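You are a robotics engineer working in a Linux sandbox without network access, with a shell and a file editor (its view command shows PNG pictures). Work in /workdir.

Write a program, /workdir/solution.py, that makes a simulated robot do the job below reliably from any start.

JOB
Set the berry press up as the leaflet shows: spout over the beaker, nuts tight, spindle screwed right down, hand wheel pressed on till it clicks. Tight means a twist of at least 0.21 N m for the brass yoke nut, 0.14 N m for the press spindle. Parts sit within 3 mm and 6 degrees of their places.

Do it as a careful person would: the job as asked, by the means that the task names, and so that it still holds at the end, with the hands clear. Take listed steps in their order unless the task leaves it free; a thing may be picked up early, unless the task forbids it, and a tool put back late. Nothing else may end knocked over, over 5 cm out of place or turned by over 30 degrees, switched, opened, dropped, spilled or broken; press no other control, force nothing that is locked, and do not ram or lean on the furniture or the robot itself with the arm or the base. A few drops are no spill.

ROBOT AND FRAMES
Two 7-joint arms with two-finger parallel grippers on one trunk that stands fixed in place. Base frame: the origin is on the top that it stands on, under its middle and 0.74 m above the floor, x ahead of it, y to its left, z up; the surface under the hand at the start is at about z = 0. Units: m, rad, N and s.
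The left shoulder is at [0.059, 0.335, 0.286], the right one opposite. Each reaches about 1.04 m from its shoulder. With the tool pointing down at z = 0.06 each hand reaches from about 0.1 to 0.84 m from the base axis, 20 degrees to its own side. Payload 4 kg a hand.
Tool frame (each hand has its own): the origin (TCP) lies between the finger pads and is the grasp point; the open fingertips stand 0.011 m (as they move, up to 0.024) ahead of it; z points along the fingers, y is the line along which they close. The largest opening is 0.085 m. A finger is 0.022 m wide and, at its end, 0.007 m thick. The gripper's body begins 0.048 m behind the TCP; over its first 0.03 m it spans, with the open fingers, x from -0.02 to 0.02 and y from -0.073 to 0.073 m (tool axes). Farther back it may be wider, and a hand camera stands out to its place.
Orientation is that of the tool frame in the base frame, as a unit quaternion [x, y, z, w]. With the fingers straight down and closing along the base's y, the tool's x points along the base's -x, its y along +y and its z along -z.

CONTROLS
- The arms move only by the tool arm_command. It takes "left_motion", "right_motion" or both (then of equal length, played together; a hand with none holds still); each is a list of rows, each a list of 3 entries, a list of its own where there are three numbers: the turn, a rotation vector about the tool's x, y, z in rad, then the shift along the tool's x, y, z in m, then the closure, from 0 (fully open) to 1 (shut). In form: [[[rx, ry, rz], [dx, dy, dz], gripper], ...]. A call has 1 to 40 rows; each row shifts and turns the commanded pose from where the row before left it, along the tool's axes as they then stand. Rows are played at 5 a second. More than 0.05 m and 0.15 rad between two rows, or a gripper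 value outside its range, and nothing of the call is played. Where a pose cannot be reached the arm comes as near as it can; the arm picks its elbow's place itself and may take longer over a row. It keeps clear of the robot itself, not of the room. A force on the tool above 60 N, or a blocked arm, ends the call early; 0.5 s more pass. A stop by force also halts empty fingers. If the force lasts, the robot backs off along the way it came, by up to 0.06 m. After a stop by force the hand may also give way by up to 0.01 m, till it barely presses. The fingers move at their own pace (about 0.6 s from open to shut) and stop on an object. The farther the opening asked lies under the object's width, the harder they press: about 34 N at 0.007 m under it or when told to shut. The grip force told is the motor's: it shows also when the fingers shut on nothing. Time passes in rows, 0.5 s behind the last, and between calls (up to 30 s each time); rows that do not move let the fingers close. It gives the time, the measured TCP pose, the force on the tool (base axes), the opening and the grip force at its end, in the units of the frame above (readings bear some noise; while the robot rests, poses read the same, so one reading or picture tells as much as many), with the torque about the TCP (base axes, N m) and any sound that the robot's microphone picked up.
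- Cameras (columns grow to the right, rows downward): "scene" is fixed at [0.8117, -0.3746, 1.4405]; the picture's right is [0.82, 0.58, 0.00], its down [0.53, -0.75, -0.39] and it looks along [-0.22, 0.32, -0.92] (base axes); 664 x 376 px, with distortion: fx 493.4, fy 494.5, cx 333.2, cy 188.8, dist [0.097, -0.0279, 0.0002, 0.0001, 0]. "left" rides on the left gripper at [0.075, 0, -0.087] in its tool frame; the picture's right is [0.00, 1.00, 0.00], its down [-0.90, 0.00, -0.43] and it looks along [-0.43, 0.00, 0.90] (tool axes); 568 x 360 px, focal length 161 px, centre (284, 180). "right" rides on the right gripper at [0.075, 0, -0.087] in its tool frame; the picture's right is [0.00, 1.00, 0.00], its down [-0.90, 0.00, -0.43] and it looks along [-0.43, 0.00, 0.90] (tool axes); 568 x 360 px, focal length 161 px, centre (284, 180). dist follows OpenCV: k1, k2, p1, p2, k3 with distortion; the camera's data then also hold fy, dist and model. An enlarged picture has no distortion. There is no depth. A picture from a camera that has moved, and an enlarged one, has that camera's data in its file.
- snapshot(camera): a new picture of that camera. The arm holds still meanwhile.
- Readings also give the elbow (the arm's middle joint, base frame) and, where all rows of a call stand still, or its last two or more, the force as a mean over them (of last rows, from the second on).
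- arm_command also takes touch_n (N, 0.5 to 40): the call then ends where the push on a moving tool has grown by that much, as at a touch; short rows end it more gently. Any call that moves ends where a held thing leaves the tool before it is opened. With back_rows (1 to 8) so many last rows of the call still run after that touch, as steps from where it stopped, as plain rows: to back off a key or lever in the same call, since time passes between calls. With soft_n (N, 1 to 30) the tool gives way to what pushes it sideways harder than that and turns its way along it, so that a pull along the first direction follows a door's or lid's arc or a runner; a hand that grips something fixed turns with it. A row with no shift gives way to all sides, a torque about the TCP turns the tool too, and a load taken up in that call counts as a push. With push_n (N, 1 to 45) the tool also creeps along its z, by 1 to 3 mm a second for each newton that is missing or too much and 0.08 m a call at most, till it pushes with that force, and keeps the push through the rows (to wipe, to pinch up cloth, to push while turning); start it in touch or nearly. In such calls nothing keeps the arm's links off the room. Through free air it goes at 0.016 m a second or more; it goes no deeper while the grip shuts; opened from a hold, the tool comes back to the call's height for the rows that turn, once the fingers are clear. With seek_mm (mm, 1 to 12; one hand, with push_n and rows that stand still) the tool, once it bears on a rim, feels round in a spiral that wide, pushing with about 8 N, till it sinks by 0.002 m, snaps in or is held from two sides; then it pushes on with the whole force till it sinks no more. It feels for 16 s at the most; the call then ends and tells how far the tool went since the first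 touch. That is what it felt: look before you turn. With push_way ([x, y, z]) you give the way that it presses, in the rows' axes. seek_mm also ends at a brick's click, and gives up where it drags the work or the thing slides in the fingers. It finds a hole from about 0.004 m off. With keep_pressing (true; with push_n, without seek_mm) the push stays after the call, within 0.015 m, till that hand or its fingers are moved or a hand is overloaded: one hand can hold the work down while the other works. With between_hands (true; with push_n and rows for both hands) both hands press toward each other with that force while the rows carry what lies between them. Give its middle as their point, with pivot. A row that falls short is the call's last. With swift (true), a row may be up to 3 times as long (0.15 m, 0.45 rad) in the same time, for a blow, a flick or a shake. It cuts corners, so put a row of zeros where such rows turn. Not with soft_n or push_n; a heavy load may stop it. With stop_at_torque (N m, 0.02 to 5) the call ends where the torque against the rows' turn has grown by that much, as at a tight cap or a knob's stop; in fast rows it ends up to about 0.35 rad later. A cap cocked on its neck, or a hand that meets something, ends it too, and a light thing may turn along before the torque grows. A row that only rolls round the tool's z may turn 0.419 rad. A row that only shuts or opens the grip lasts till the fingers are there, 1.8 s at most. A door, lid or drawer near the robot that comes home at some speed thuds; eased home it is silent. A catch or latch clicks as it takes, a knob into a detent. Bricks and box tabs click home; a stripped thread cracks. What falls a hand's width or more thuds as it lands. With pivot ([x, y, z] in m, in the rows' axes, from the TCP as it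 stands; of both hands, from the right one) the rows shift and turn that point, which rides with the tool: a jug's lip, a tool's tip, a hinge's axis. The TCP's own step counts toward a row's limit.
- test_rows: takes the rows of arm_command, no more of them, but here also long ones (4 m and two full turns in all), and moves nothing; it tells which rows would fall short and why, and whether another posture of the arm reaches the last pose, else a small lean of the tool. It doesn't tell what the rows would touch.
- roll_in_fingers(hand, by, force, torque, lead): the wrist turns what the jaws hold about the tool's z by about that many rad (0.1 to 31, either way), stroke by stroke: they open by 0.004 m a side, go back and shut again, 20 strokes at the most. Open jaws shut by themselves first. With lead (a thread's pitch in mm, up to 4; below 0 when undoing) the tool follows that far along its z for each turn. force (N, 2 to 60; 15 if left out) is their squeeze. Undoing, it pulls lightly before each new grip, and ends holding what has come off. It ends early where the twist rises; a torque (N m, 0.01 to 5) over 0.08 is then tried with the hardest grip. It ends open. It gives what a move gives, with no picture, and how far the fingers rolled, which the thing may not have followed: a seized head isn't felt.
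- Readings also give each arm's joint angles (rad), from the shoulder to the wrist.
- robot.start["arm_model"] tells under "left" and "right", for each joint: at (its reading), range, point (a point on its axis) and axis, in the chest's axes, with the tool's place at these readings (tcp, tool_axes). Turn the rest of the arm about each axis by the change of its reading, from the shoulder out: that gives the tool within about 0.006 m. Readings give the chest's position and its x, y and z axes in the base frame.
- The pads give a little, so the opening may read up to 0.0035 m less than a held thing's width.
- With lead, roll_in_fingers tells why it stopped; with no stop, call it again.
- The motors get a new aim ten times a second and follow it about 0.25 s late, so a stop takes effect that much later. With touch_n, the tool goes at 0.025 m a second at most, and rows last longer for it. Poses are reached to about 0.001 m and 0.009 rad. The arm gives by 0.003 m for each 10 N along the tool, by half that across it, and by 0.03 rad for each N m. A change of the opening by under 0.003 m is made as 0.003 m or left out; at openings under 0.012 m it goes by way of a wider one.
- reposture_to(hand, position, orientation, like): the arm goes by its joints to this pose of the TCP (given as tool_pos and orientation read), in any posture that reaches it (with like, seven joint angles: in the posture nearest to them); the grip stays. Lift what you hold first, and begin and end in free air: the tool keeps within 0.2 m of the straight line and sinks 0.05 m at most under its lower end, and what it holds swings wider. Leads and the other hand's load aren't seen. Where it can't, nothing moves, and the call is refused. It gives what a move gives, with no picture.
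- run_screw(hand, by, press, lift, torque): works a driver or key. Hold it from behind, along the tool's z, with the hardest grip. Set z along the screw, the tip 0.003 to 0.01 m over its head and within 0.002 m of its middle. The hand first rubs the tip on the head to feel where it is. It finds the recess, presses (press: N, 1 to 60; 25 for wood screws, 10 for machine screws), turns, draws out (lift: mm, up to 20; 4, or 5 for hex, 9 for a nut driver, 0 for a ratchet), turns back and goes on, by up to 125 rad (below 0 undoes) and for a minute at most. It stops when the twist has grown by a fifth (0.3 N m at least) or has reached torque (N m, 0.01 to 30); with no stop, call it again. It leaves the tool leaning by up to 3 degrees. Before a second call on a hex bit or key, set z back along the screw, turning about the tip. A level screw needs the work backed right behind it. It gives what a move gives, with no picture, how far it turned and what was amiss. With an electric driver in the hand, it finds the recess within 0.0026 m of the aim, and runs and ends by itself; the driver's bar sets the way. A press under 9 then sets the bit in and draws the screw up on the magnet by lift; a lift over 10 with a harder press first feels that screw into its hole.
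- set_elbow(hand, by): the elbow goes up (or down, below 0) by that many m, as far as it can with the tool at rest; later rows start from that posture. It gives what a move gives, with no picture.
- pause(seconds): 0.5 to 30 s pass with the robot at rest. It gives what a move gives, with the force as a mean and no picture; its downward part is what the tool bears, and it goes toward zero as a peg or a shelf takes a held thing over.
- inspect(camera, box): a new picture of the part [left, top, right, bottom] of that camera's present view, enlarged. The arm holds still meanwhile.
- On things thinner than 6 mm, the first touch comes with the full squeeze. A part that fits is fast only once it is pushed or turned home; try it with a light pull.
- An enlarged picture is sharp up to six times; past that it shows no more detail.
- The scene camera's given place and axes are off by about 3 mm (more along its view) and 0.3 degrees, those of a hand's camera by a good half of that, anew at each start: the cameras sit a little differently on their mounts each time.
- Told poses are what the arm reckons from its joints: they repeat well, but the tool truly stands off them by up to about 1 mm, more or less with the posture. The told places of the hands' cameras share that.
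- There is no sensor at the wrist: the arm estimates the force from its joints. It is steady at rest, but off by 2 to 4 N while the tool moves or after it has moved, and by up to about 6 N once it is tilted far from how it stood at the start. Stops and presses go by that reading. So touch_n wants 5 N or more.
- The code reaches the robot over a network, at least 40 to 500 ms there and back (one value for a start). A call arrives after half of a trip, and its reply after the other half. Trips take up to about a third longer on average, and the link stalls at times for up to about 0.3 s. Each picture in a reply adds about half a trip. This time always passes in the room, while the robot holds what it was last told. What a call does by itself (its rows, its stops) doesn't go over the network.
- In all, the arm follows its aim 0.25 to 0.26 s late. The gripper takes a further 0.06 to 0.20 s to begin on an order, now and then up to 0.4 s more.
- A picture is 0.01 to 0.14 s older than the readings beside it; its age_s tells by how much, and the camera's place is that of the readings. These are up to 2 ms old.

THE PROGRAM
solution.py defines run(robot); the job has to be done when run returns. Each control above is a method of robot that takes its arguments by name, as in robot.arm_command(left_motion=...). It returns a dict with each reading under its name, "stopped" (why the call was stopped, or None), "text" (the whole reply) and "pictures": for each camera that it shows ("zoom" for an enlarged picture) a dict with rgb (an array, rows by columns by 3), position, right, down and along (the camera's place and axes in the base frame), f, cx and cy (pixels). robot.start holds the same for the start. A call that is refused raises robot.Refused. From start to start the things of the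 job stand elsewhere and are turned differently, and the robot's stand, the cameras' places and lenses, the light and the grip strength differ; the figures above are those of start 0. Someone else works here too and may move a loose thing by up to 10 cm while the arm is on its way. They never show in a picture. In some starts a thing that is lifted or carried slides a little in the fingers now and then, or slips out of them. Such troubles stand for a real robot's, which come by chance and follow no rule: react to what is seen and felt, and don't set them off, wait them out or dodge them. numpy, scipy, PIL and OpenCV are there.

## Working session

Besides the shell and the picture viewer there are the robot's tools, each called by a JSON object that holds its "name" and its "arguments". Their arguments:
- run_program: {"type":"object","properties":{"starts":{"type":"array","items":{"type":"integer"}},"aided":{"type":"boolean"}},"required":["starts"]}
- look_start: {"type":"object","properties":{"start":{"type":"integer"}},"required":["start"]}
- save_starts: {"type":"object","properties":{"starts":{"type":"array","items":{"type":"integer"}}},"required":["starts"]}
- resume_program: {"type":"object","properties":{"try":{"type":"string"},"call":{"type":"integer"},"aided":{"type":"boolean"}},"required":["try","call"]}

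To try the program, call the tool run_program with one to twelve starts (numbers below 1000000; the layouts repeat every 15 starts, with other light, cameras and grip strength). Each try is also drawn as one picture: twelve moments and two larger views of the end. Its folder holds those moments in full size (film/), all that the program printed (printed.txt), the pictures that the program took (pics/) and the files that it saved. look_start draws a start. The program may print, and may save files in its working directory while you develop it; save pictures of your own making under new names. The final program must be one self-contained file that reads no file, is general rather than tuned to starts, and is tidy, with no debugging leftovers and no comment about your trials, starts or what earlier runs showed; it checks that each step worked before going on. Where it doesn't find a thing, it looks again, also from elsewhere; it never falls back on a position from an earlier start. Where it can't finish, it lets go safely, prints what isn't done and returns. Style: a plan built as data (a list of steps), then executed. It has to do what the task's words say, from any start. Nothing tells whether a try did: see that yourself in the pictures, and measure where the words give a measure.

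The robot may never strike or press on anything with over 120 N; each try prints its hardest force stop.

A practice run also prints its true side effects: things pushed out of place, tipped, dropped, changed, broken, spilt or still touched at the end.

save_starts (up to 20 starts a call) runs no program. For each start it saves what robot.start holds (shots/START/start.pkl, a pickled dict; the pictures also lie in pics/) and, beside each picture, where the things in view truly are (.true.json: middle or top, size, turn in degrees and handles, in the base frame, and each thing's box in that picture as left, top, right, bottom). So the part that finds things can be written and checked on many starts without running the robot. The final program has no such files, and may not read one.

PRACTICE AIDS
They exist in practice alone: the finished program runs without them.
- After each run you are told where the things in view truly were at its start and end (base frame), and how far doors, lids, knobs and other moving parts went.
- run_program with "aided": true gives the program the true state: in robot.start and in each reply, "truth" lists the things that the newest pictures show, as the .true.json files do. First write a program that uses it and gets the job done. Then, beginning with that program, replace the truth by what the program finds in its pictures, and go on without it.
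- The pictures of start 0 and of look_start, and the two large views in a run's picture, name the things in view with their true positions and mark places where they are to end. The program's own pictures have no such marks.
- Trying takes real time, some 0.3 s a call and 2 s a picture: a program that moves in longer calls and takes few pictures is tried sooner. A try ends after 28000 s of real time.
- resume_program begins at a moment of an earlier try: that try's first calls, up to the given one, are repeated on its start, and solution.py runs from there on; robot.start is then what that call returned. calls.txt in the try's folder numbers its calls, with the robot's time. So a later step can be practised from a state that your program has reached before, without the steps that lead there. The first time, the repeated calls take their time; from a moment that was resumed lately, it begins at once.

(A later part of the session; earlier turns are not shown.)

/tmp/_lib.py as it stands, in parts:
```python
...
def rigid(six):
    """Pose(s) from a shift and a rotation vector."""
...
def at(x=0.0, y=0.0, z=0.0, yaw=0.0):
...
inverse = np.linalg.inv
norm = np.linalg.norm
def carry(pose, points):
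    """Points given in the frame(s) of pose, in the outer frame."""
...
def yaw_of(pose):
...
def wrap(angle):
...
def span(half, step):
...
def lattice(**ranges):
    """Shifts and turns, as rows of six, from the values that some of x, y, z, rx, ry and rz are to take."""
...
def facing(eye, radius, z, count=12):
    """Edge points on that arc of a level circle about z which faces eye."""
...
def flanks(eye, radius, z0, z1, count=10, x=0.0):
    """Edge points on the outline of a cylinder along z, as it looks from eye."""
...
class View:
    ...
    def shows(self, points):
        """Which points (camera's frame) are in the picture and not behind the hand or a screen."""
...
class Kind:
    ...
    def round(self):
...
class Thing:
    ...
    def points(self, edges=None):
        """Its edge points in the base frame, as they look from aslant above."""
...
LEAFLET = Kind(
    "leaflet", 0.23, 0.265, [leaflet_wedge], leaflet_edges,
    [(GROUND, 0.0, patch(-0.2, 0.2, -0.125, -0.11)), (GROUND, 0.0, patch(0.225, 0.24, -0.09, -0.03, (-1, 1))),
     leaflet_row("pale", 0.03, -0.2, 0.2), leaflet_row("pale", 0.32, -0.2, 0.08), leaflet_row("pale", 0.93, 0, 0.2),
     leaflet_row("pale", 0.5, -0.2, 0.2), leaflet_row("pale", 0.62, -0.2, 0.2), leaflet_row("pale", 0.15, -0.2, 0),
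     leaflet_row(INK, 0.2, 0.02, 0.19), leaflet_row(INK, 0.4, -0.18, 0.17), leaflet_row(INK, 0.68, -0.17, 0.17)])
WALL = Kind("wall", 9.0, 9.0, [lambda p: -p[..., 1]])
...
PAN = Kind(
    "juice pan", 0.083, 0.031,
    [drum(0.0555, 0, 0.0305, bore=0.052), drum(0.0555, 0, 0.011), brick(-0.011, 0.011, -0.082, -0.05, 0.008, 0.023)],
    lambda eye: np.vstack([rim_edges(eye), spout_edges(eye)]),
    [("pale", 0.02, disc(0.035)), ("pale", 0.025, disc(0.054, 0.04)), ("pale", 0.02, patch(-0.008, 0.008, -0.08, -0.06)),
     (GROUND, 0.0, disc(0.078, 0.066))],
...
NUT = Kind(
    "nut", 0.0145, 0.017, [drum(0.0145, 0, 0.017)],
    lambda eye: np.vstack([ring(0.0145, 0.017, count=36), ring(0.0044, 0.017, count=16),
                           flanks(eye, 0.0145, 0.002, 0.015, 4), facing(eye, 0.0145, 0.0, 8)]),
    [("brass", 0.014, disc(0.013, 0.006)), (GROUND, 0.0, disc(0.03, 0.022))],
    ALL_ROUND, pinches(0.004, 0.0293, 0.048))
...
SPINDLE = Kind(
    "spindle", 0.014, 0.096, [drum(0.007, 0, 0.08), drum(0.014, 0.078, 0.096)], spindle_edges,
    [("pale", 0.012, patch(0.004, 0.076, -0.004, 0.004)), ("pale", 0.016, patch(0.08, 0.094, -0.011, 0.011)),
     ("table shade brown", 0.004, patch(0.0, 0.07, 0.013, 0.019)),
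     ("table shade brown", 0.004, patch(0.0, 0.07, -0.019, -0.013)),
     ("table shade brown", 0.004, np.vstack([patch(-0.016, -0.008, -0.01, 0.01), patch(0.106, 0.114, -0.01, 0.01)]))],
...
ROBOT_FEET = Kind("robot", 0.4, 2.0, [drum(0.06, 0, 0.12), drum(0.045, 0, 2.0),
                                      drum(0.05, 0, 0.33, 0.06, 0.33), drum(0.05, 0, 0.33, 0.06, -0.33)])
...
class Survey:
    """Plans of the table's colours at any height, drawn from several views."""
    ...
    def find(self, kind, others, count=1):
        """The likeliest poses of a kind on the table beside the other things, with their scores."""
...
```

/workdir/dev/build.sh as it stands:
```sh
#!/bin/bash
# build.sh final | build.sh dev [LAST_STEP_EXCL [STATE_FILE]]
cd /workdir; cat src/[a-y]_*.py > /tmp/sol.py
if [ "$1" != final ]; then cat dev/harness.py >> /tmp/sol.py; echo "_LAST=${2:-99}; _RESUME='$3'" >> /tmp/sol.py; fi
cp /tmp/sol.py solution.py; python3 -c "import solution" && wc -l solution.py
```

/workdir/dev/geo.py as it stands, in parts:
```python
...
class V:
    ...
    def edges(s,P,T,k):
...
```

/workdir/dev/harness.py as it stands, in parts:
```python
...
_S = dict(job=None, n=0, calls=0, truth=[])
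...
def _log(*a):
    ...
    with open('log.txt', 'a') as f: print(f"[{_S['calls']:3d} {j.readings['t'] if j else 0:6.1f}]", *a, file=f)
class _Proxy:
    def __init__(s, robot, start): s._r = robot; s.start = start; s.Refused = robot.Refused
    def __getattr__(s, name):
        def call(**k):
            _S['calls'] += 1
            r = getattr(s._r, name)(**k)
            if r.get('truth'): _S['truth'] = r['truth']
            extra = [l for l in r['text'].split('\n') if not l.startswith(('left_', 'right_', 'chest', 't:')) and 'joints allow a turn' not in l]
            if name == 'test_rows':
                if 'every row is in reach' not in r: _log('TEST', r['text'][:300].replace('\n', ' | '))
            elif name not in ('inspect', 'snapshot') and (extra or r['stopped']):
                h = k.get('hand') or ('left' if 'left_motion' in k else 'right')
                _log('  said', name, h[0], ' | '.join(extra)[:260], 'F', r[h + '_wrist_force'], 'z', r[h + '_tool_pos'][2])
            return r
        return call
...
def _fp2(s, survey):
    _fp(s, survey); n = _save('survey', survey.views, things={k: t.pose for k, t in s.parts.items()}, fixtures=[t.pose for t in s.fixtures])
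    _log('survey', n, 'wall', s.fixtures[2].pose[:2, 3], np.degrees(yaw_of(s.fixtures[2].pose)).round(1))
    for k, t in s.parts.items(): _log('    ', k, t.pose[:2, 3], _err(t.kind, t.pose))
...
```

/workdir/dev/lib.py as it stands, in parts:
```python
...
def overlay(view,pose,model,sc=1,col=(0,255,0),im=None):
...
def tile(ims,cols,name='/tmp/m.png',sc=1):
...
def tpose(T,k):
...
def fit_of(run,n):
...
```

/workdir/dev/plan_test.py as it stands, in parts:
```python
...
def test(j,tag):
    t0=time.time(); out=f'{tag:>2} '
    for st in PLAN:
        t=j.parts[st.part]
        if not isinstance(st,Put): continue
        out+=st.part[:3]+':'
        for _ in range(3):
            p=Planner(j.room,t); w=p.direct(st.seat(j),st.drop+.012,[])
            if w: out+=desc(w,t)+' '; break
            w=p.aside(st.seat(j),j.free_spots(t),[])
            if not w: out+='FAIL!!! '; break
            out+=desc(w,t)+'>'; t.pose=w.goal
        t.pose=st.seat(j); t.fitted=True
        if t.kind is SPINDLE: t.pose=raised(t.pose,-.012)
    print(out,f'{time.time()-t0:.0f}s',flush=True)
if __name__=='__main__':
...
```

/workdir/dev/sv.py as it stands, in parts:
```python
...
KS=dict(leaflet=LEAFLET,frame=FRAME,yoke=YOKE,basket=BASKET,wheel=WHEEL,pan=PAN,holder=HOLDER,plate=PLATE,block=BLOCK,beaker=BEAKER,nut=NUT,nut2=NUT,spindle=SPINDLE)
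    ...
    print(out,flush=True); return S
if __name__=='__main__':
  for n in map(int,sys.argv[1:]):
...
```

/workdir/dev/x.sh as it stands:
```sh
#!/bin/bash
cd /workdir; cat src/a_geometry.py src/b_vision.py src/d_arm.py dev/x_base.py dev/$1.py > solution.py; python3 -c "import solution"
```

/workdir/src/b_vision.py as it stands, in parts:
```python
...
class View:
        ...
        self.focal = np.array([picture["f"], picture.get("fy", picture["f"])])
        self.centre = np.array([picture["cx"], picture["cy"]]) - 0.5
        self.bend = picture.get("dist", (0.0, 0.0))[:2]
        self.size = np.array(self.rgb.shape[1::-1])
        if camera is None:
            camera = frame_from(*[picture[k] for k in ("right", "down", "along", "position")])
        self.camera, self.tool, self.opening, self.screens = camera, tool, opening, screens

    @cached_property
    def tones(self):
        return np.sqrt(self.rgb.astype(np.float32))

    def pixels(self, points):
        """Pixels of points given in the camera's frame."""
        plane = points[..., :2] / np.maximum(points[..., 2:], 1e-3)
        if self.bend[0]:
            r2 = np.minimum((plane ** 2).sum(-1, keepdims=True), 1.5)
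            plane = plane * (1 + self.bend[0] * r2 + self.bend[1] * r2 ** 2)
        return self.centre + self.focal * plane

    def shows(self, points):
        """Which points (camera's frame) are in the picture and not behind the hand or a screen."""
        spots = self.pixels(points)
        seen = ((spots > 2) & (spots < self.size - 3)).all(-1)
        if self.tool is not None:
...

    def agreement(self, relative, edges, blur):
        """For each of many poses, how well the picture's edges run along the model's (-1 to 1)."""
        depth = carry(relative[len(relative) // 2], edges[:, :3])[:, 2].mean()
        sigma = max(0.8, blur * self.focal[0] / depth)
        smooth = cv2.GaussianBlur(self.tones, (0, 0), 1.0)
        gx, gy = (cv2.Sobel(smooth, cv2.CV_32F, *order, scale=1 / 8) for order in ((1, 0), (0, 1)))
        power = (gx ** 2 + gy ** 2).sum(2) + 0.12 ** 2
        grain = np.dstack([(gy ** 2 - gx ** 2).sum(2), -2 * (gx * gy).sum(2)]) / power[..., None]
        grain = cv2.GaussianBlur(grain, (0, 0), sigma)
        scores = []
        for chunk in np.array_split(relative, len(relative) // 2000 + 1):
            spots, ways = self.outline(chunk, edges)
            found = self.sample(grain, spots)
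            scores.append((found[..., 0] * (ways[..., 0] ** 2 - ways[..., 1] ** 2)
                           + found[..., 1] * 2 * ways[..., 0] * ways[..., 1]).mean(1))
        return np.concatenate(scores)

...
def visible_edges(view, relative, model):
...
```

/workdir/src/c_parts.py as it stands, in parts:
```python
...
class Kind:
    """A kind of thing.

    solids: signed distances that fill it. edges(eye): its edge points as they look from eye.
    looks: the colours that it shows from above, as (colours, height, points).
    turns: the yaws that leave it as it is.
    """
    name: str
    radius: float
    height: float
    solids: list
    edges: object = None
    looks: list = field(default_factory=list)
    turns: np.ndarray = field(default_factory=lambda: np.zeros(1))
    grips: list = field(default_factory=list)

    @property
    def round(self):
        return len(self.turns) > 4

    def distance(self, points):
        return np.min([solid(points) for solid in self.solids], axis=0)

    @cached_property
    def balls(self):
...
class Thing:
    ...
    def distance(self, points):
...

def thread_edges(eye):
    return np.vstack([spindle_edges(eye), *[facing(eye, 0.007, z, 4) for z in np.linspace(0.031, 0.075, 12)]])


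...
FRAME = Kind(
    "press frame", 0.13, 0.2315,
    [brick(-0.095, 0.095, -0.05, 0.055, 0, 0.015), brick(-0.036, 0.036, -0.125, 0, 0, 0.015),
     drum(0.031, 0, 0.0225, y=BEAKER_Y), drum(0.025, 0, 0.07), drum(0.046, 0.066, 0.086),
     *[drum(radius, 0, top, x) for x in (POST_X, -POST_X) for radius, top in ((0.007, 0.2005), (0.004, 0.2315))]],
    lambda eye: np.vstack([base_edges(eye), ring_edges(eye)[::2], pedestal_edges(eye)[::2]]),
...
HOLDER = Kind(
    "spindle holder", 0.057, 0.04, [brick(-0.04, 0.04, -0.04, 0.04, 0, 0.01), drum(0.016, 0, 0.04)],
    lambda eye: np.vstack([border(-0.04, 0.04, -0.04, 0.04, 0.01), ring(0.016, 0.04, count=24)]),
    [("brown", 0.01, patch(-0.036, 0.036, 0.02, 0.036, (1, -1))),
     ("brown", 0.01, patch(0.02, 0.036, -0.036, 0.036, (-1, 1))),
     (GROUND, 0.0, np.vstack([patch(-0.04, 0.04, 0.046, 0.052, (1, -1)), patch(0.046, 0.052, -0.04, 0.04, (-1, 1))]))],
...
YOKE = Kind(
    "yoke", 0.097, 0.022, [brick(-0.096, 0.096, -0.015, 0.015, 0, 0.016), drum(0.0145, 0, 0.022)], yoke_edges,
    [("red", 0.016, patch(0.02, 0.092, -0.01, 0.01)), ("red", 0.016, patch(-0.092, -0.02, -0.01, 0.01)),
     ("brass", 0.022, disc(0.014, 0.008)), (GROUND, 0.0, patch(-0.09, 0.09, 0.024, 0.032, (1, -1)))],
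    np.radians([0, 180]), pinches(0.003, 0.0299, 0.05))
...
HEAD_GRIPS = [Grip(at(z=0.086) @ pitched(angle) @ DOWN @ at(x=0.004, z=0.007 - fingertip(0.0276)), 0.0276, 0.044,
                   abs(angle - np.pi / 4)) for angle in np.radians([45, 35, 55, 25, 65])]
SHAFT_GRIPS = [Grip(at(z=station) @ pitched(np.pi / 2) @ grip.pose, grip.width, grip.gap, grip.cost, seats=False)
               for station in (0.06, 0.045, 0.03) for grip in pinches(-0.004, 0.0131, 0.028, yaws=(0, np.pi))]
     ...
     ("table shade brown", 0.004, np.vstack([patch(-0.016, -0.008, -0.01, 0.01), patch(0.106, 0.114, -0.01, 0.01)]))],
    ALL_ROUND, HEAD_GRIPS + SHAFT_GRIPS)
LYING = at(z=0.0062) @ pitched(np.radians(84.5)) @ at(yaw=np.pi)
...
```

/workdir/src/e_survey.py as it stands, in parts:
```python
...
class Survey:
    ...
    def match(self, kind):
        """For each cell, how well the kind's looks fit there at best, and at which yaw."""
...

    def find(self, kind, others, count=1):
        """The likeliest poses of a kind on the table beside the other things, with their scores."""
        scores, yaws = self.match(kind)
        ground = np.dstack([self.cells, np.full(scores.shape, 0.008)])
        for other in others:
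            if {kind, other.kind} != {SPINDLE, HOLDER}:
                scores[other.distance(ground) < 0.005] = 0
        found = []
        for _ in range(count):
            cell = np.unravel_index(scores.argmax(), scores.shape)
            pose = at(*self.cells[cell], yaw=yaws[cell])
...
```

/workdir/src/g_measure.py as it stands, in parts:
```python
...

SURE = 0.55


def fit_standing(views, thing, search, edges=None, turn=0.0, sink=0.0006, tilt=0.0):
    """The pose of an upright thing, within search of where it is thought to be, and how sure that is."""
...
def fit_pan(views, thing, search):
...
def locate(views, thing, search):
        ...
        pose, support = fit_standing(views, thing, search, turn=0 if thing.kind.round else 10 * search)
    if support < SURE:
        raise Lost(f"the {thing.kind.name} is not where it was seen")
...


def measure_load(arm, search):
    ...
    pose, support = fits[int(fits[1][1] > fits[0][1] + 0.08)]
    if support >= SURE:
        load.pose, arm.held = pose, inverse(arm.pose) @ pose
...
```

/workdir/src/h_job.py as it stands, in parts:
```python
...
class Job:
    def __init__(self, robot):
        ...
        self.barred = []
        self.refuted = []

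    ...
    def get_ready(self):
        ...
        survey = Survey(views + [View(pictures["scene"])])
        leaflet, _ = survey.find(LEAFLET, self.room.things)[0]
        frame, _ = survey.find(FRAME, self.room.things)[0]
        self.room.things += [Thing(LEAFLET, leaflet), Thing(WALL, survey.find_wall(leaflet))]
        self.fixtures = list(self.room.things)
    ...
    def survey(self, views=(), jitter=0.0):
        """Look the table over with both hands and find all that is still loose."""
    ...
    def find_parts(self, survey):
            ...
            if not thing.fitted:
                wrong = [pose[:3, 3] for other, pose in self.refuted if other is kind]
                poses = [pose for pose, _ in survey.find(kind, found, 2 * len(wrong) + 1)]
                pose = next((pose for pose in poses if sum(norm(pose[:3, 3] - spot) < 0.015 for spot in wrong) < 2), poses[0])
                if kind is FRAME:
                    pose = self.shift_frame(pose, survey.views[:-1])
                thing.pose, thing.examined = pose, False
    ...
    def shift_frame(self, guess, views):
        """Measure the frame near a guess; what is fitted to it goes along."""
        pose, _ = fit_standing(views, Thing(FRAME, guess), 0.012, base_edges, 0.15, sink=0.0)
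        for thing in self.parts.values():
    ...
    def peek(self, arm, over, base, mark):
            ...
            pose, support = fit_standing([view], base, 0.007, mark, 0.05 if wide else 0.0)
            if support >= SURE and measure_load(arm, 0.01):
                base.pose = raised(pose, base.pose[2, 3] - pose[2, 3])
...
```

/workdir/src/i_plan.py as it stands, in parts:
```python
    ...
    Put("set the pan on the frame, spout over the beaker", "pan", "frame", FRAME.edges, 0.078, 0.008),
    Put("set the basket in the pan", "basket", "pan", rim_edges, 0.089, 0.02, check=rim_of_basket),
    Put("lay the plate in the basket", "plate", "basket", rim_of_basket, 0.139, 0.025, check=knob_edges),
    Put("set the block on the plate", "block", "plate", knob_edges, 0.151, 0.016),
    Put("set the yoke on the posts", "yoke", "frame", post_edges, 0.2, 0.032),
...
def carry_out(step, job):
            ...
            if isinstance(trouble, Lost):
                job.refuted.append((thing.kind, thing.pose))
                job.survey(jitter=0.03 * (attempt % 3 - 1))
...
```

```bash
cd /workdir && python3 - <<'E'
s=open('src/b_vision.py').read()
old=s[s.index("    def agreement("):s.index("        scores = []\n        for chunk")]
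new='''    def agreement(self, relative, edges, blur):
        """For each of many poses, how well the picture's edges run along the model's (-1 to 1)."""
        depth = carry(relative[len(relative) // 2], edges[:, :3])[:, 2].mean()
        grain = cv2.GaussianBlur(self.grain, (0, 0), max(0.8, blur * self.focal[0] / depth))
'''
s=s.replace(old,new)
s=s.replace('''    def pixels(self, points):''','''    @cached_property
    def grain(self):
        """At each pixel, the direction of the edge there, as the cosine and sine of twice its angle."""
        smooth = cv2.GaussianBlur(self.tones, (0, 0), 1.0)
        gx, gy = (cv2.Sobel(smooth, cv2.CV_32F, *order, scale=1 / 8) for order in ((1, 0), (0, 1)))
        power = (gx ** 2 + gy ** 2).sum(2) + 0.12 ** 2
        return np.dstack([(gy ** 2 - gx ** 2).sum(2), -2 * (gx * gy).sum(2)]) / power[..., None]

    def pixels(self, points):''')
open('src/b_vision.py','w').write(s)
E
cat > /tmp/a.py <<'E'
exec(open('/workdir/dev/sv.py').read().replace("if __name__=='__main__':","if 0:"))
def bear_out(S,kind,pose):
    model={PAN:rim_edges,SPINDLE:thread_edges}.get(kind,kind.edges)
    mid=at(*Thing(kind,pose).points(model).mean(0))
    st=span(.012,.003)
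    trials=mid@rigid(lattice(x=st,y=st,rz=span(.1*(kind is SPINDLE or not kind.round)*(kind is not PAN),.05)))@inverse(mid)@pose
    tot=0;w=0.
    for v in sorted(S.views,key=lambda v:norm(v.camera[:3,3]-mid[:3,3])):
        if v.tool is None: continue
        rel=inverse(v.camera)@pose; e=visible_edges(v,rel,model)
        if len(e)>.6*len(model(inverse(rel)[:3,3])) and w<4:
            tot=tot+v.agreement(inverse(v.camera)@trials,e[::len(e)//60+1],.001); w+=1
    if not w: return pose,0,0
    return trials[tot.argmax()],tot.max()/w,w
for r in sorted(glob.glob('/workdir/runs/022_*'))+['/workdir/runs/021_start0','/workdir/runs/021_start3']:
    f=fit_of(r.split('/')[-1],2); n=int(r.split('start')[1]); S=Survey(f['views']); T=truth_of(n%15)
    things=[Thing(K,P) for K,P in zip((ROBOT_FEET,LEAFLET,WALL),f['fixtures'])]; out=f'{n:2d} '; t0=time.time()
    for k,K in list(KS.items())[1:]:
        C=[(s,)+bear_out(S,K,P) for P,s in S.find(K,things,8)]
        def err(P):
            c=carry(P,[[0,0,.048]])[0] if K is SPINDLE else P[:3,3]
            return min(norm(c[:2]-tpose(T,q)[:2,3]) for q in (('nut','nut2') if K is NUT else (k,)))
        good=[c for c in C if err(c[1])<.015]; bad=[c for c in C if err(c[1])>.04]
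        m=lambda c:c[0]*(c[2]+.15)
        g=max(good,key=m) if good else None; b=max(bad,key=m) if bad else (0,0,0,0)
        if g is None: out+=f'{k[:3]} MISSING '; continue
        out+=f"{k[:3]} {g[0]*100:2.0f},{g[2]*100:2.0f}({g[3]:.0f})/{b[0]*100:2.0f},{b[2]*100:2.0f} {err(g[1])*1000:.0f}{'!!' if m(b)>.75*m(g) else ' '} "
        things.append(Thing(K,g[1]))
    print(out,f'{time.time()-t0:.0f}s',flush=True)
E
python3 /tmp/a.py
```

```text
31 fra 87,70(4)/76,26 1  yok 83,75(4)/23,33 1  bas 74,56(4)/42,39 2  whe 70,72(2)/ 0, 0 1  pan 86,79(4)/70,15 3  hol 80,55(4)/53,33 2  pla 74,52(4)/30,13 1  blo 83,77(4)/37,11 1  bea 70,87(4)/60,27 1  nut 82,76(4)/33,22 1  nut 85,72(4)/33,22 1  spi MISSING  7s
32 fra 86,70(4)/62,14 2  yok 79,76(4)/29,13 0  bas 69,53(4)/42,30 3  whe 59,67(4)/ 0, 0 2  pan 70,62(2)/69,14 12  hol 89,77(4)/57,34 0  pla 71,62(3)/55, 8 1  blo 78,80(4)/34,13 1  bea 62,82(4)/52,15 2  nut 76,75(4)/35,28 1  nut 73,72(4)/35,28 1  spi 74, 5(4)/66,22 3!!  7s
34 fra 85,73(4)/69,27 2  yok 66,53(3)/29,11 3  bas 71,54(3)/44,15 6  whe 62,67(4)/ 0, 0 4  pan 83,78(3)/72,20 2  hol 85,62(4)/61,40 2  pla 77,56(3)/38,24 3  blo 80,79(4)/37,16 1  bea 71,87(4)/52,49 1  nut 84,76(4)/30,22 1  nut 83,67(4)/30,22 2  spi 76, 7(4)/65,28 14!!  6s
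35 fra 86,75(4)/74,25 1  yok 81,72(4)/40,17 1  bas 74,62(3)/43,26 2  whe 69,68(3)/ 0, 0 3  pan 77,80(4)/70,20 2  hol 93,77(4)/53,31 0  pla 76,55(4)/31, 6 0  blo 82,85(4)/36, 6 0  bea 70,88(4)/59, 9 1  nut 84,79(4)/33,26 1  nut 83,74(4)/33,26 1  spi MISSING  7s
36 fra 87,61(4)/74,26 1  yok 82,73(4)/22,34 0  bas 75,54(2)/42,13 4  whe 69,71(2)/ 0, 0 4  pan 85,76(4)/69,11 2  hol 90,76(4)/53,37 0  pla 78,62(4)/ 0, 0 1  blo 77,70(3)/35,19 1  bea 72,85(4)/56,31 1  nut 84,71(4)/33,26 0  nut 75,79(4)/33,26 0  spi 79,-5(4)/67,17 12!!  7s
37 fra 86,71(4)/69,16 1  yok 83,72(4)/29,32 0  bas 77,53(4)/41,21 2  whe 68,71(2)/ 0, 0 2  pan 82,84(2)/68,18 3  hol 77,59(4)/51,27 1  pla 80,63(4)/ 0, 0 2  blo 78,74(3)/36,11 2  bea 71,89(4)/65,41 2  nut 86,77(4)/35,34 1  nut 86,74(4)/35,34 1  spi 78, 0(3)/68,17 11!!  6s
38 fra 83,66(4)/66,13 0  yok 82,72(3)/26,15 0  bas 75,56(4)/43,17 0  whe 66,66(4)/ 0, 0 3  pan 84,81(2)/72,12 3  hol 84,75(4)/56,32 0  pla 71,74(4)/43,22 1  blo 77,80(3)/47,29 2  bea 64,84(4)/59,23 1  nut 79,74(4)/31,18 1  nut 77,71(4)/31,18 1  spi 81,-5(4)/68,18 2!!  6s
39 fra 85,73(4)/76,27 1  yok 85,71(4)/31,22 1  bas 71,56(3)/43, 7 1  whe 57,62(3)/46,13 3  pan 86,82(3)/72,19 2  hol 78,65(4)/60,27 1  pla 77,65(4)/ 0, 0 0  blo 82,83(4)/41,12 2  bea 66,82(4)/58,41 1  nut 86,76(4)/34,28 1  nut 80,66(4)/34,28 1  spi 69, 7(4)/67,21 3!!  6s
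40 fra 84,74(4)/69,18 2  yok 75,74(4)/30,14 1  bas 69,53(4)/44,12 1  whe 59,79(2)/ 0, 0 2  pan 76,82(3)/61,10 1  hol 76,61(4)/57,40 1  pla 75,58(3)/47,13 1  blo 72,81(4)/38,25 1  bea 67,89(4)/54, 5 1  nut 80,76(4)/32,39 1  nut 73,69(4)/32,39 2  spi 66, 8(4)/63,24 8!!  6s
41 fra 85,73(4)/75,21 3  yok 86,77(4)/44,22 1  bas 78,57(4)/40,23 1  whe 69,72(4)/ 0, 0 1  pan 85,84(2)/71,15 2  hol 93,76(4)/48,30 1  pla 76,57(4)/41,22 3  blo 75,78(4)/34,18 2  bea 69,72(3)/56,11 3  nut 74,78(4)/35,22 2  nut 67,62(4)/35,22 0  spi 77, 0(4)/67,19 4!!  6s
42 fra 85,62(4)/65,13 2  yok 82,74(4)/25,22 1  bas 73,52(4)/38,21 1  whe 62,71(3)/ 0, 0 2  pan 81,79(4)/68,12 2  hol 87,74(4)/51,33 2  pla 72,50(4)/ 0, 0 3  blo 79,78(4)/45,12 1  bea 63,78(3)/61,20 1  nut 75,72(4)/32,43 0  nut 70,65(3)/32,43 2  spi 78, 2(4)/66,25 6!!  6s
43 fra 88,65(4)/76,18 2  yok 71,65(4)/25,34 1  bas 72,44(2)/40,19 1  whe 61,73(3)/44, 2 1  pan 83,78(4)/74,11 0  hol 82,56(4)/53,37 1  pla 78,54(4)/ 0, 0 3  blo 81,83(2)/36, 8 2  bea 64,87(4)/61,30 2  nut 86,73(4)/29,30 1  nut 78,59(4)/29,30 2  spi 71, 9(4)/69,15 15!!  6s
 0 fra 89,63(4)/64,13 1  yok 76,64(3)/26,14 1  bas 74,48(4)/43,40 1  whe 66,72(2)/ 0, 0 3  pan 78,80(3)/73,16 3  hol 91,66(3)/52,36 1  pla 77,59(4)/ 0, 0 3  blo 78,81(4)/34, 8 1  bea 69,87(4)/65,30 1  nut 86,77(4)/34,22 2  nut 87,73(4)/34,22 2  spi 83,-1(4)/69,19 6!!  6s
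 3 fra 88,74(4)/74,24 1  yok 81,75(4)/30,13 2  bas 77,55(4)/40,16 1  whe 69,70(4)/ 0, 0 4  pan 81,83(2)/72, 4 2  hol 92,70(4)/57,35 0  pla 78,62(4)/ 0, 0 1  blo 79,80(4)/34,20 1  bea 66,79(3)/70,21 1  nut 87,69(4)/34,41 1  nut 81,69(4)/34,41 1  spi 83, 1(4)/70,12 10!!  6s
```

```bash
cd /workdir && python3 - <<'E'
s=open('src/e_survey.py').read()
old=s[s.index("    def find(self"):]
new='''    def bear_out(self, kind, pose):
        """The pose near by at which the kind's edges fit the hands' nearest views best, and how well."""
        model = {PAN: rim_edges, SPINDLE: spindle_outline}.get(kind, kind.edges)
        middle = at(*Thing(kind, pose).points(model).mean(0))
        steps, turn = span(0.015, 0.003), 0.1 if kind is SPINDLE or not (kind.round or kind is PAN) else 0.0
        trials = lattice(x=steps, y=steps, rz=span(turn, 0.05), z=[0, 0.006] if kind is SPINDLE else [0])
        trials = middle @ rigid(trials) @ inverse(middle) @ pose
        scores = []
        for view in sorted(self.views, key=lambda view: norm(view.camera[:3, 3] - middle[:3, 3])):
            relative = inverse(view.camera) @ pose
            edges = visible_edges(view, relative, model)
            if view.tool is not None and len(scores) < 4 and len(edges) > 0.6 * len(model(inverse(relative)[:3, 3])):
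                scores.append(view.agreement(inverse(view.camera) @ trials, edges[::len(edges) // 60 + 1], 0.001))
        if not scores:
            return pose, 0.2
        scores = np.sum(scores, axis=0) / (len(scores) + 0.3)
        return trials[scores.argmax()], max(scores.max(), 0.0)

    def candidates(self, kind, others, count):
        """The poses on the table, beside the other things, at which the kind's colours fit best, with their scores."""
        scores, yaws = self.match(kind)
        ground = np.dstack([self.cells, np.full(scores.shape, 0.008)])
        for other in others:
            if {kind, other.kind} != {SPINDLE, HOLDER}:
                scores[other.distance(ground) < 0.005] = 0
        for _ in range(count):
            cell = np.unravel_index(scores.argmax(), scores.shape)
            pose = at(*self.cells[cell], yaw=yaws[cell])
            yield pose @ LYING if kind is SPINDLE else pose, scores[cell]
            scores[norm(self.cells - self.cells[cell], axis=2) < 0.028] = 0

    def find(self, kind, others, doubted=()):
        """The likeliest pose of a kind by colours and edges; each doubted spot tells against a pose there."""
        found = []
        for pose, colours in self.candidates(kind, others, 12):
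            pose, edges = self.bear_out(kind, pose)
            doubts = sum(norm(pose[:3, 3] - spot) < 0.015 for spot in doubted)
            found.append((colours ** 2 * (edges + 0.15) * 0.7 ** doubts, pose))
        return max(found, key=lambda pair: pair[0])[1]

'''
s=s.replace(old,new+'\n')
open('src/e_survey.py','w').write(s)
s=open('src/c_parts.py').read()
s=s.replace('''def thread_edges(eye):''','''def spindle_outline(eye):
    return np.vstack([flanks(eye, 0.0055, 0.002, 0.027, 6), flanks(eye, 0.007, 0.031, 0.074), facing(eye, 0.0055, 0, 4),
                      flanks(eye, 0.0138, 0.08, 0.094, 5), facing(eye, 0.0138, 0.078, 7), facing(eye, 0.0125, 0.095, 7)])


def thread_edges(eye):''')
open('src/c_parts.py','w').write(s)
s=open('src/h_job.py').read()
s=s.replace('''        leaflet, _ = survey.find(LEAFLET, self.room.things)[0]
        frame, _ = survey.find(FRAME, self.room.things)[0]
''','''        leaflet, _ = next(survey.candidates(LEAFLET, self.room.things, 1))
        frame, _ = next(survey.candidates(FRAME, self.room.things, 1))
''')
old=s[s.index("                wrong = [pose"):s.index("                if kind is FRAME:\n                    pose = self.shift")]
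s=s.replace(old,'''                pose = survey.find(kind, found, [spot for other, spot in self.doubted if other is kind])
''')
s=s.replace("self.refuted = []","self.doubted = []\n        self.fixtures = []")
open('src/h_job.py','w').write(s)
s=open('src/i_plan.py').read()
s=s.replace("job.refuted.append((thing.kind, thing.pose))","job.doubted.append((thing.kind, thing.pose[:3, 3]))")
open('src/i_plan.py','w').write(s)
E
cat > dev/sv2.py <<'E'
# sv2.py run-glob [fit number]: survey check on logged survey views
exec(open('/workdir/dev/sv.py').read().replace("if __name__=='__main__':","if 0:"))
for r in sorted(sum((glob.glob('/workdir/runs/'+g) for g in sys.argv[1:]),[])):
    f=fit_of(r.split('/')[-1],2); n=int(r.split('start')[1]); S=Survey(f['views']); T=truth_of(n%15)
    things=[Thing(K,P) for K,P in zip((ROBOT_FEET,LEAFLET,WALL),f['fixtures'])]; out=f'{n:2d} '; t0=time.time()
    for k,K in list(KS.items())[1:]:
        C=[(s,)+S.bear_out(K,P) for P,s in S.candidates(K,things,12)]
        def err(P):
            c=carry(P,[[0,0,.048]])[0] if K is SPINDLE else P[:3,3]
            return min(norm(c[:2]-tpose(T,q)[:2,3]) for q in (('nut','nut2') if K is NUT else (k,)))
        m=lambda c:c[0]**2*(c[2]+.15)
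        g=max(C,key=m); b=max([c for c in C if norm(c[1][:3,3]-g[1][:3,3])>.02 and (K is not NUT or err(c[1])>.02)],key=m)
        a=0 if K.round else np.degrees(wrap((yaw_of(g[1])-yaw_of(tpose(T,k)))*len(K.turns))/len(K.turns))
        out+=f"{k[:3]} {m(b)/m(g)*100:2.0f}% {err(g[1])*1000:.0f}{'!!' if err(g[1])>.008 else ''}{f'({a:.0f})' if abs(a)>5 else ''} "
        if K is SPINDLE: out+=f'{g[0]:.2f},{g[2]:.2f}/{b[0]:.2f},{b[2]:.2f} d{norm(b[1][:3,3]-g[1][:3,3]):.2f}'
        things.append(Thing(K,g[1]))
    print(out,f'{time.time()-t0:.0f}s',flush=True)
E
python3 dev/sv2.py '021_*' '022_*'
```

```text
 0 fra 30% 1 yok  7% 1 bas 28% 1 whe 22% 3 pan 46% 3 hol 20% 1 pla 12% 3 blo  8% 1 bea 35% 1 nut  7% 2 nut  7% 2 spi 62% 4 0.83,0.50/0.71,0.40 d0.09 7s
 3 fra 33% 1 yok  5% 2 bas 13% 1 whe 21% 4 pan 40% 2 hol 20% 0 pla  7% 1 blo  7% 1 bea 42% 1 nut 12% 1 nut 14% 1 spi 55% 6 0.83,0.45/0.70,0.32 d0.09 7s
31 fra 38% 1 yok  9% 1 bas 24% 2 whe 19% 1 pan 48% 3 hol 30% 2 pla 14% 1 blo  6% 1 bea 30% 1 nut  9% 1 nut  9% 1 spi 61% 4 0.76,0.39/0.69,0.24 d0.62 7s
32 fra 28% 2 yok 10% 0 bas 25% 3 whe 34% 2 pan 70% 13!! hol 20% 0 pla 19% 1 blo  6% 1 bea 22% 2 nut 13% 1 nut 15% 1 spi 57% 9!! 0.74,0.50/0.64,0.35 d0.09 7s
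34 fra 32% 2 yok 21% 3 bas 18% 6 whe 23% 4 pan 60% 2 hol 35% 2 pla 12% 3 blo 13% 1 bea 30% 1 nut  6% 1 nut  6% 2 spi 58% 2 0.76,0.46/0.67,0.31 d0.08 7s
35 fra 33% 1 yok 11% 1 bas 18% 2 whe 22% 3 pan 61% 2 hol 16% 0 pla  7% 0 blo  4% 0 bea 18% 1 nut  9% 1 nut 10% 1 spi 62% 10!! 0.78,0.40/0.68,0.30 d0.60 7s
36 fra 39% 1 yok 13% 0 bas 19% 4 whe 18% 4 pan 53% 2 hol 19% 0 pla 10% 1 blo  8% 1 bea 28% 1 nut 10% 0 nut 12% 0 spi 58% 8 0.79,0.47/0.66,0.36 d0.09 7s
37 fra 36% 1 yok 10% 0 bas 15% 2 whe 29% 2 pan 43% 3 hol 30% 1 pla  6% 2 blo  6% 2 bea 41% 2 nut 11% 1 nut 12% 1 spi 64% 6 0.78,0.39/0.70,0.28 d0.66 7s
38 fra 44% 0 yok  9% 0 bas 18% 0 whe 26% 3 pan 44% 3(-5) hol 23% 0 pla 21% 1 blo 17% 2 bea 35% 1 nut  8% 1 nut  9% 1 spi 62% 2 0.81,0.48/0.68,0.40 d0.09 7s
39 fra 38% 1 yok  6% 1 bas 17% 1 whe 28% 3 pan 36% 2(6) hol 30% 1 pla 19% 0 blo 10% 2 bea 40% 1 nut 10% 1 nut 13% 1 spi 50% 2 0.69,0.39/0.67,0.13 d0.46 6s
40 fra 29% 2 yok  9% 1 bas 19% 1 whe 21% 2 pan 21% 1 hol 39% 1 pla 16% 1 blo 13% 1 bea 17% 1 nut 12% 1 nut 15% 2 spi 51% 4 0.66,0.50/0.63,0.22 d0.19 7s
41 fra 33% 3 yok 11% 1 bas 14% 1 whe 19% 1 pan 45% 2 hol 13% 1 pla 14% 3 blo  7% 2 bea 20% 3 nut 13% 2 nut 19% 0 spi 45% 3 0.77,0.49/0.69,0.21 d0.45 7s
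42 fra 36% 2 yok  4% 1 bas 14% 1 whe 25% 2 pan 42% 2 hol 18% 2 pla 39% 3 blo 10% 1 bea 36% 1 nut 16% 0 nut 20% 2 spi 59% 3 0.78,0.45/0.66,0.34 d0.10 7s
43 fra 35% 2 yok 12% 1 bas 20% 1 whe 20% 1 pan 43% 0(-7) hol 27% 1 pla  5% 3 blo  6% 2 bea 37% 2 nut  7% 1 nut 10% 2 spi 69% 1 0.71,0.43/0.70,0.26 d0.66 7s
```

```bash
cd /workdir && cat > /tmp/a.py <<'E'
exec(open('/workdir/dev/sv.py').read().replace("if __name__=='__main__':","if 0:"))
f=fit_of('022_start32',2); S=Survey(f['views']); T=truth_of(2)
things=[Thing(K,P) for K,P in zip((ROBOT_FEET,LEAFLET,WALL),f['fixtures'])]
P=S.find(PAN,things); print(P[:2,3],np.degrees(yaw_of(P)),tpose(T,'pan')[:2,3]); print([(c[0][:2,3],round(c[1],2)) for c in S.candidates(PAN,things,12)])
ims=[]
for v in f['views']:
    u=v.pixels(carry(inverse(v.camera),P[None,:3,3]))[0].astype(int)
    if v.shows(carry(inverse(v.camera),P[None,:3,3]))[0]:
        im=overlay(v,P,PAN.edges,3); im=np.pad(im,((200,200),(200,200),(0,0))); ims.append(im[u[1]*3:u[1]*3+400,u[0]*3:u[0]*3+400])
tile(ims,4)
E
python3 /tmp/a.py
```

```text
[ 0.849 -0.093] -172.50000000000003 [ 0.8609 -0.0884]
[(array([ 0.02 , -0.368]), np.float64(0.72)), (array([ 0.864, -0.108]), np.float64(0.7)), (array([ 0.   , -0.388]), np.float64(0.69)), (array([ 0.86 , -0.064]), np.float64(0.69)), (array([-0.012, -0.416]), np.float64(0.67)), (array([ 0.84 , -0.084]), np.float64(0.67)), (array([ 0.892, -0.1  ]), np.float64(0.67)), (array([ 0.004, -0.344]), np.float64(0.66)), (array([ 0.888, -0.072]), np.float64(0.64)), (array([-0.016, -0.364]), np.float64(0.64)), (array([-0.028, -0.392]), np.float64(0.63)), (array([ 0.836, -0.112]), np.float64(0.63))]
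```

View /tmp/m.png

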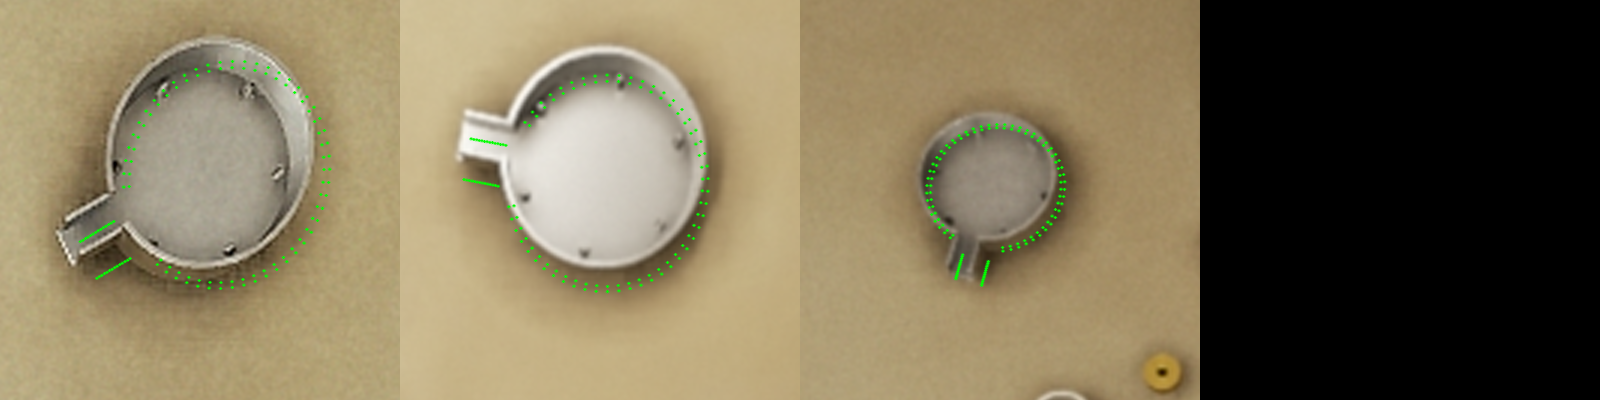

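```bash
cd /workdir && python3 - <<'E'
s=open('src/e_survey.py').read()
old=s[s.index("    def bear_out("):s.index("    def candidates(")]
new='''    def nearest(self, pose, model):
        """The hands' nearest views that show most of a model's edges."""
        views = []
        for view in sorted(self.views, key=lambda view: norm(view.camera[:3, 3] - pose[:3, 3])):
            relative = inverse(view.camera) @ pose
            share = len(visible_edges(view, relative, model)) / len(model(inverse(relative)[:3, 3]))
            if view.tool is not None and share > 0.6:
                views.append(view)
        return views[:4]

    def bear_out(self, kind, pose):
        """The pose near by at which the kind's edges fit the views best, and how well."""
        model = {PAN: rim_edges, SPINDLE: spindle_outline}.get(kind, kind.edges)
        views = self.nearest(pose, model)
        if not views:
            return pose, 0.2
        middle = at(*Thing(kind, pose).points(model).mean(0))
        steps = span(0.027 if kind is PAN else 0.015, 0.003)
        turns = span(0.1 if kind in (FRAME, YOKE, HOLDER, SPINDLE) else 0.0, 0.05)
        trials = lattice(x=steps, y=steps, rz=turns, z=[0, 0.006] if kind is SPINDLE else [0])
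        trials = middle @ rigid(trials) @ inverse(middle) @ pose
        scores = 0.0
        for view in views:
            edges = visible_edges(view, inverse(view.camera) @ pose, model)
            scores = scores + view.agreement(inverse(view.camera) @ trials, edges[::len(edges) // 60 + 1], 0.001)
        return trials[scores.argmax()], max(scores.max(), 0.0) / (len(views) + 0.3)

'''
s=s.replace(old,new)
open('src/e_survey.py','w').write(s)
s=open('src/h_job.py').read()
s=s.replace('''                if kind is FRAME:
                    pose = self.shift_frame(pose, survey.views[:-1])
''','''                views = survey.nearest(pose, kind.edges)
                if kind is FRAME:
                    pose = self.shift_frame(pose, views)
                elif kind is PAN and views:
                    pose, _ = fit_pan(views, Thing(PAN, pose), 0.003)
''')
s=s.replace("pose, _ = fit_standing(views, Thing(FRAME, guess), 0.012, base_edges, 0.15, sink=0.0)","pose = fit_standing(views, Thing(FRAME, guess), 0.004, base_edges, 0.05, sink=0.0)[0] if views else guess")
s=s.replace("if support >= SURE and measure_load","if support >= base.kind.sure and measure_load").replace("if support < SURE:","if support < thing.kind.sure:")
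open('src/h_job.py','w').write(s)
s=open('src/g_measure.py').read()
s=s.replace("SURE = 0.55\n\n\n","").replace("if support < SURE:","if support < thing.kind.sure:").replace("support >= SURE","support >= load.kind.sure")
open('src/g_measure.py','w').write(s)
s=open('src/c_parts.py').read()
s=s.replace("    turns: the yaws that leave it as it is.\n","    turns: the yaws that leave it as it is. sure: the share of its edges that a picture has to bear out.\n")
s=s.replace("    grips: list = field(default_factory=list)\n","    grips: list = field(default_factory=list)\n    sure: float = 0.55\n")
s=s.replace("ALL_ROUND, HEAD_GRIPS + SHAFT_GRIPS)","ALL_ROUND, HEAD_GRIPS + SHAFT_GRIPS, 0.42)")
open('src/c_parts.py','w').write(s)
s=open('src/i_plan.py').read()
s=s.replace('"basket", "pan", rim_edges,','"basket", "frame", post_edges,').replace('"plate", "basket", rim_of_basket,','"plate", "frame", post_edges,').replace('"block", "plate", knob_edges,','"block", "frame", post_edges,')
open('src/i_plan.py','w').write(s)
E
grep -n SURE src/*; python3 dev/sv2.py '022_start32' '022_start43' '022_start39'; cat > /tmp/a.py <<'E'
exec(open('/workdir/dev/sv.py').read().replace("if __name__=='__main__':","if 0:"))
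for r in sorted(glob.glob('/workdir/runs/022_*')):
    f=fit_of(r.split('/')[-1],2); n=int(r.split('start')[1]); S=Survey(f['views']); T=truth_of(n%15)
    things=[Thing(K,P) for K,P in zip((ROBOT_FEET,LEAFLET,WALL),f['fixtures'])]; out=f'{n} '
    P=S.find(PAN,things); P,s=fit_pan(S.nearest(P,PAN.edges),Thing(PAN,P),.003); d=inverse(tpose(T,'pan'))@P; out+=f'pan {d[:2,3]*1000} {np.degrees(yaw_of(d)):.1f} {s:.2f} '
    P=S.find(FRAME,things); P,s=fit_standing(S.nearest(P,FRAME.edges),Thing(FRAME,P),.004,base_edges,.05,sink=0.); d=inverse(tpose(T,'frame'))@P; out+=f'frame {d[:2,3]*1000} {np.degrees(yaw_of(d)):.1f} {s:.2f}'
    print(out)
E
python3 /tmp/a.py
```

```text
32 fra 30% 1 yok 10% 0 bas 22% 3 whe 34% 2 pan 30% 1 hol 20% 0 pla 19% 1 blo  6% 1 bea 22% 2 nut 13% 1 nut 15% 1 spi 57% 9!! 0.74,0.50/0.64,0.35 d0.09 7s
39 fra 38% 1 yok  6% 1 bas 17% 1 whe 28% 3 pan 26% 2(6) hol 30% 1 pla 19% 0 blo 10% 2 bea 40% 1 nut 10% 1 nut 13% 1 spi 50% 2 0.69,0.39/0.67,0.13 d0.46 6s
43 fra 35% 2 yok 12% 1 bas 20% 1 whe 20% 1 pan 24% 0(-7) hol 27% 1 pla  5% 3 blo  6% 2 bea 37% 2 nut  7% 1 nut 10% 2 spi 69% 1 0.71,0.43/0.70,0.26 d0.66 7s
31 pan [0.4952 0.4396] -0.4 0.15 frame [0.4981 0.0323] -0.0 0.80
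32 pan [-1.212  -1.8225] -0.5 0.71 frame [ 0.9457 -1.9528] -0.2 0.62
34 pan [1.0161 1.062 ] 0.3 0.84 frame [-1.5901 -1.4525] 0.2 0.60
35 pan [-0.4492  0.0068] 0.6 0.77 frame [-0.2568 -2.5279] 0.5 0.78
36 pan [-0.9475  1.3312] 1.0 0.15 frame [-0.2285 -0.9521] 0.0 0.66
37 pan [-1.6879 -0.2238] 0.8 0.87 frame [-0.0577 -1.3684] -0.2 0.63
38 pan [0.5862 0.0028] 1.3 0.85 frame [1.4753 0.5717] -0.2 0.66
39 pan [ 0.3529 -0.2921] -1.1 0.89 frame [0.1735 0.3173] 0.2 0.69
40 pan [-0.16    0.1828] 0.3 0.80 frame [ 0.5219 -0.0913] -0.4 0.86
41 pan [ 0.3413 -0.8429] 0.7 0.78 frame [-0.6459 -0.0062] 0.0 0.73
42 pan [ 0.339  -1.1653] -0.5 0.15 frame [-1.7456 -0.2157] 1.9 0.62
43 pan [-0.649   0.1073] 0.9 0.86 frame [-1.3613  1.3863] -0.5 0.62
```

```bash
cd /workdir && python3 - <<'E'
s=open('dev/harness.py').read()
s=s.replace("class _Proxy:","""import builtins
def print(*a, **k):
    if k: return builtins.print(*a, **k)
    _log('PRINT', *a)
    if not a[0].startswith(('done', 'NOT')): builtins.print(_S.get('step'), *a)
class _Proxy:""")
s=s.replace("if 'joints allow","if 'joints allow").replace("elif name not in ('inspect', 'snapshot') and (extra or r['stopped']):","elif name not in ('inspect', 'snapshot') and (extra or r['stopped']):\n                extra = [l.replace('the force on the tool changed by as much as was asked', 'TOUCH').split('; the commanded pose')[0] for l in extra]")
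open('dev/harness.py','w').write(s)
E
dev/build.sh dev
```

```text
1914 solution.py
```

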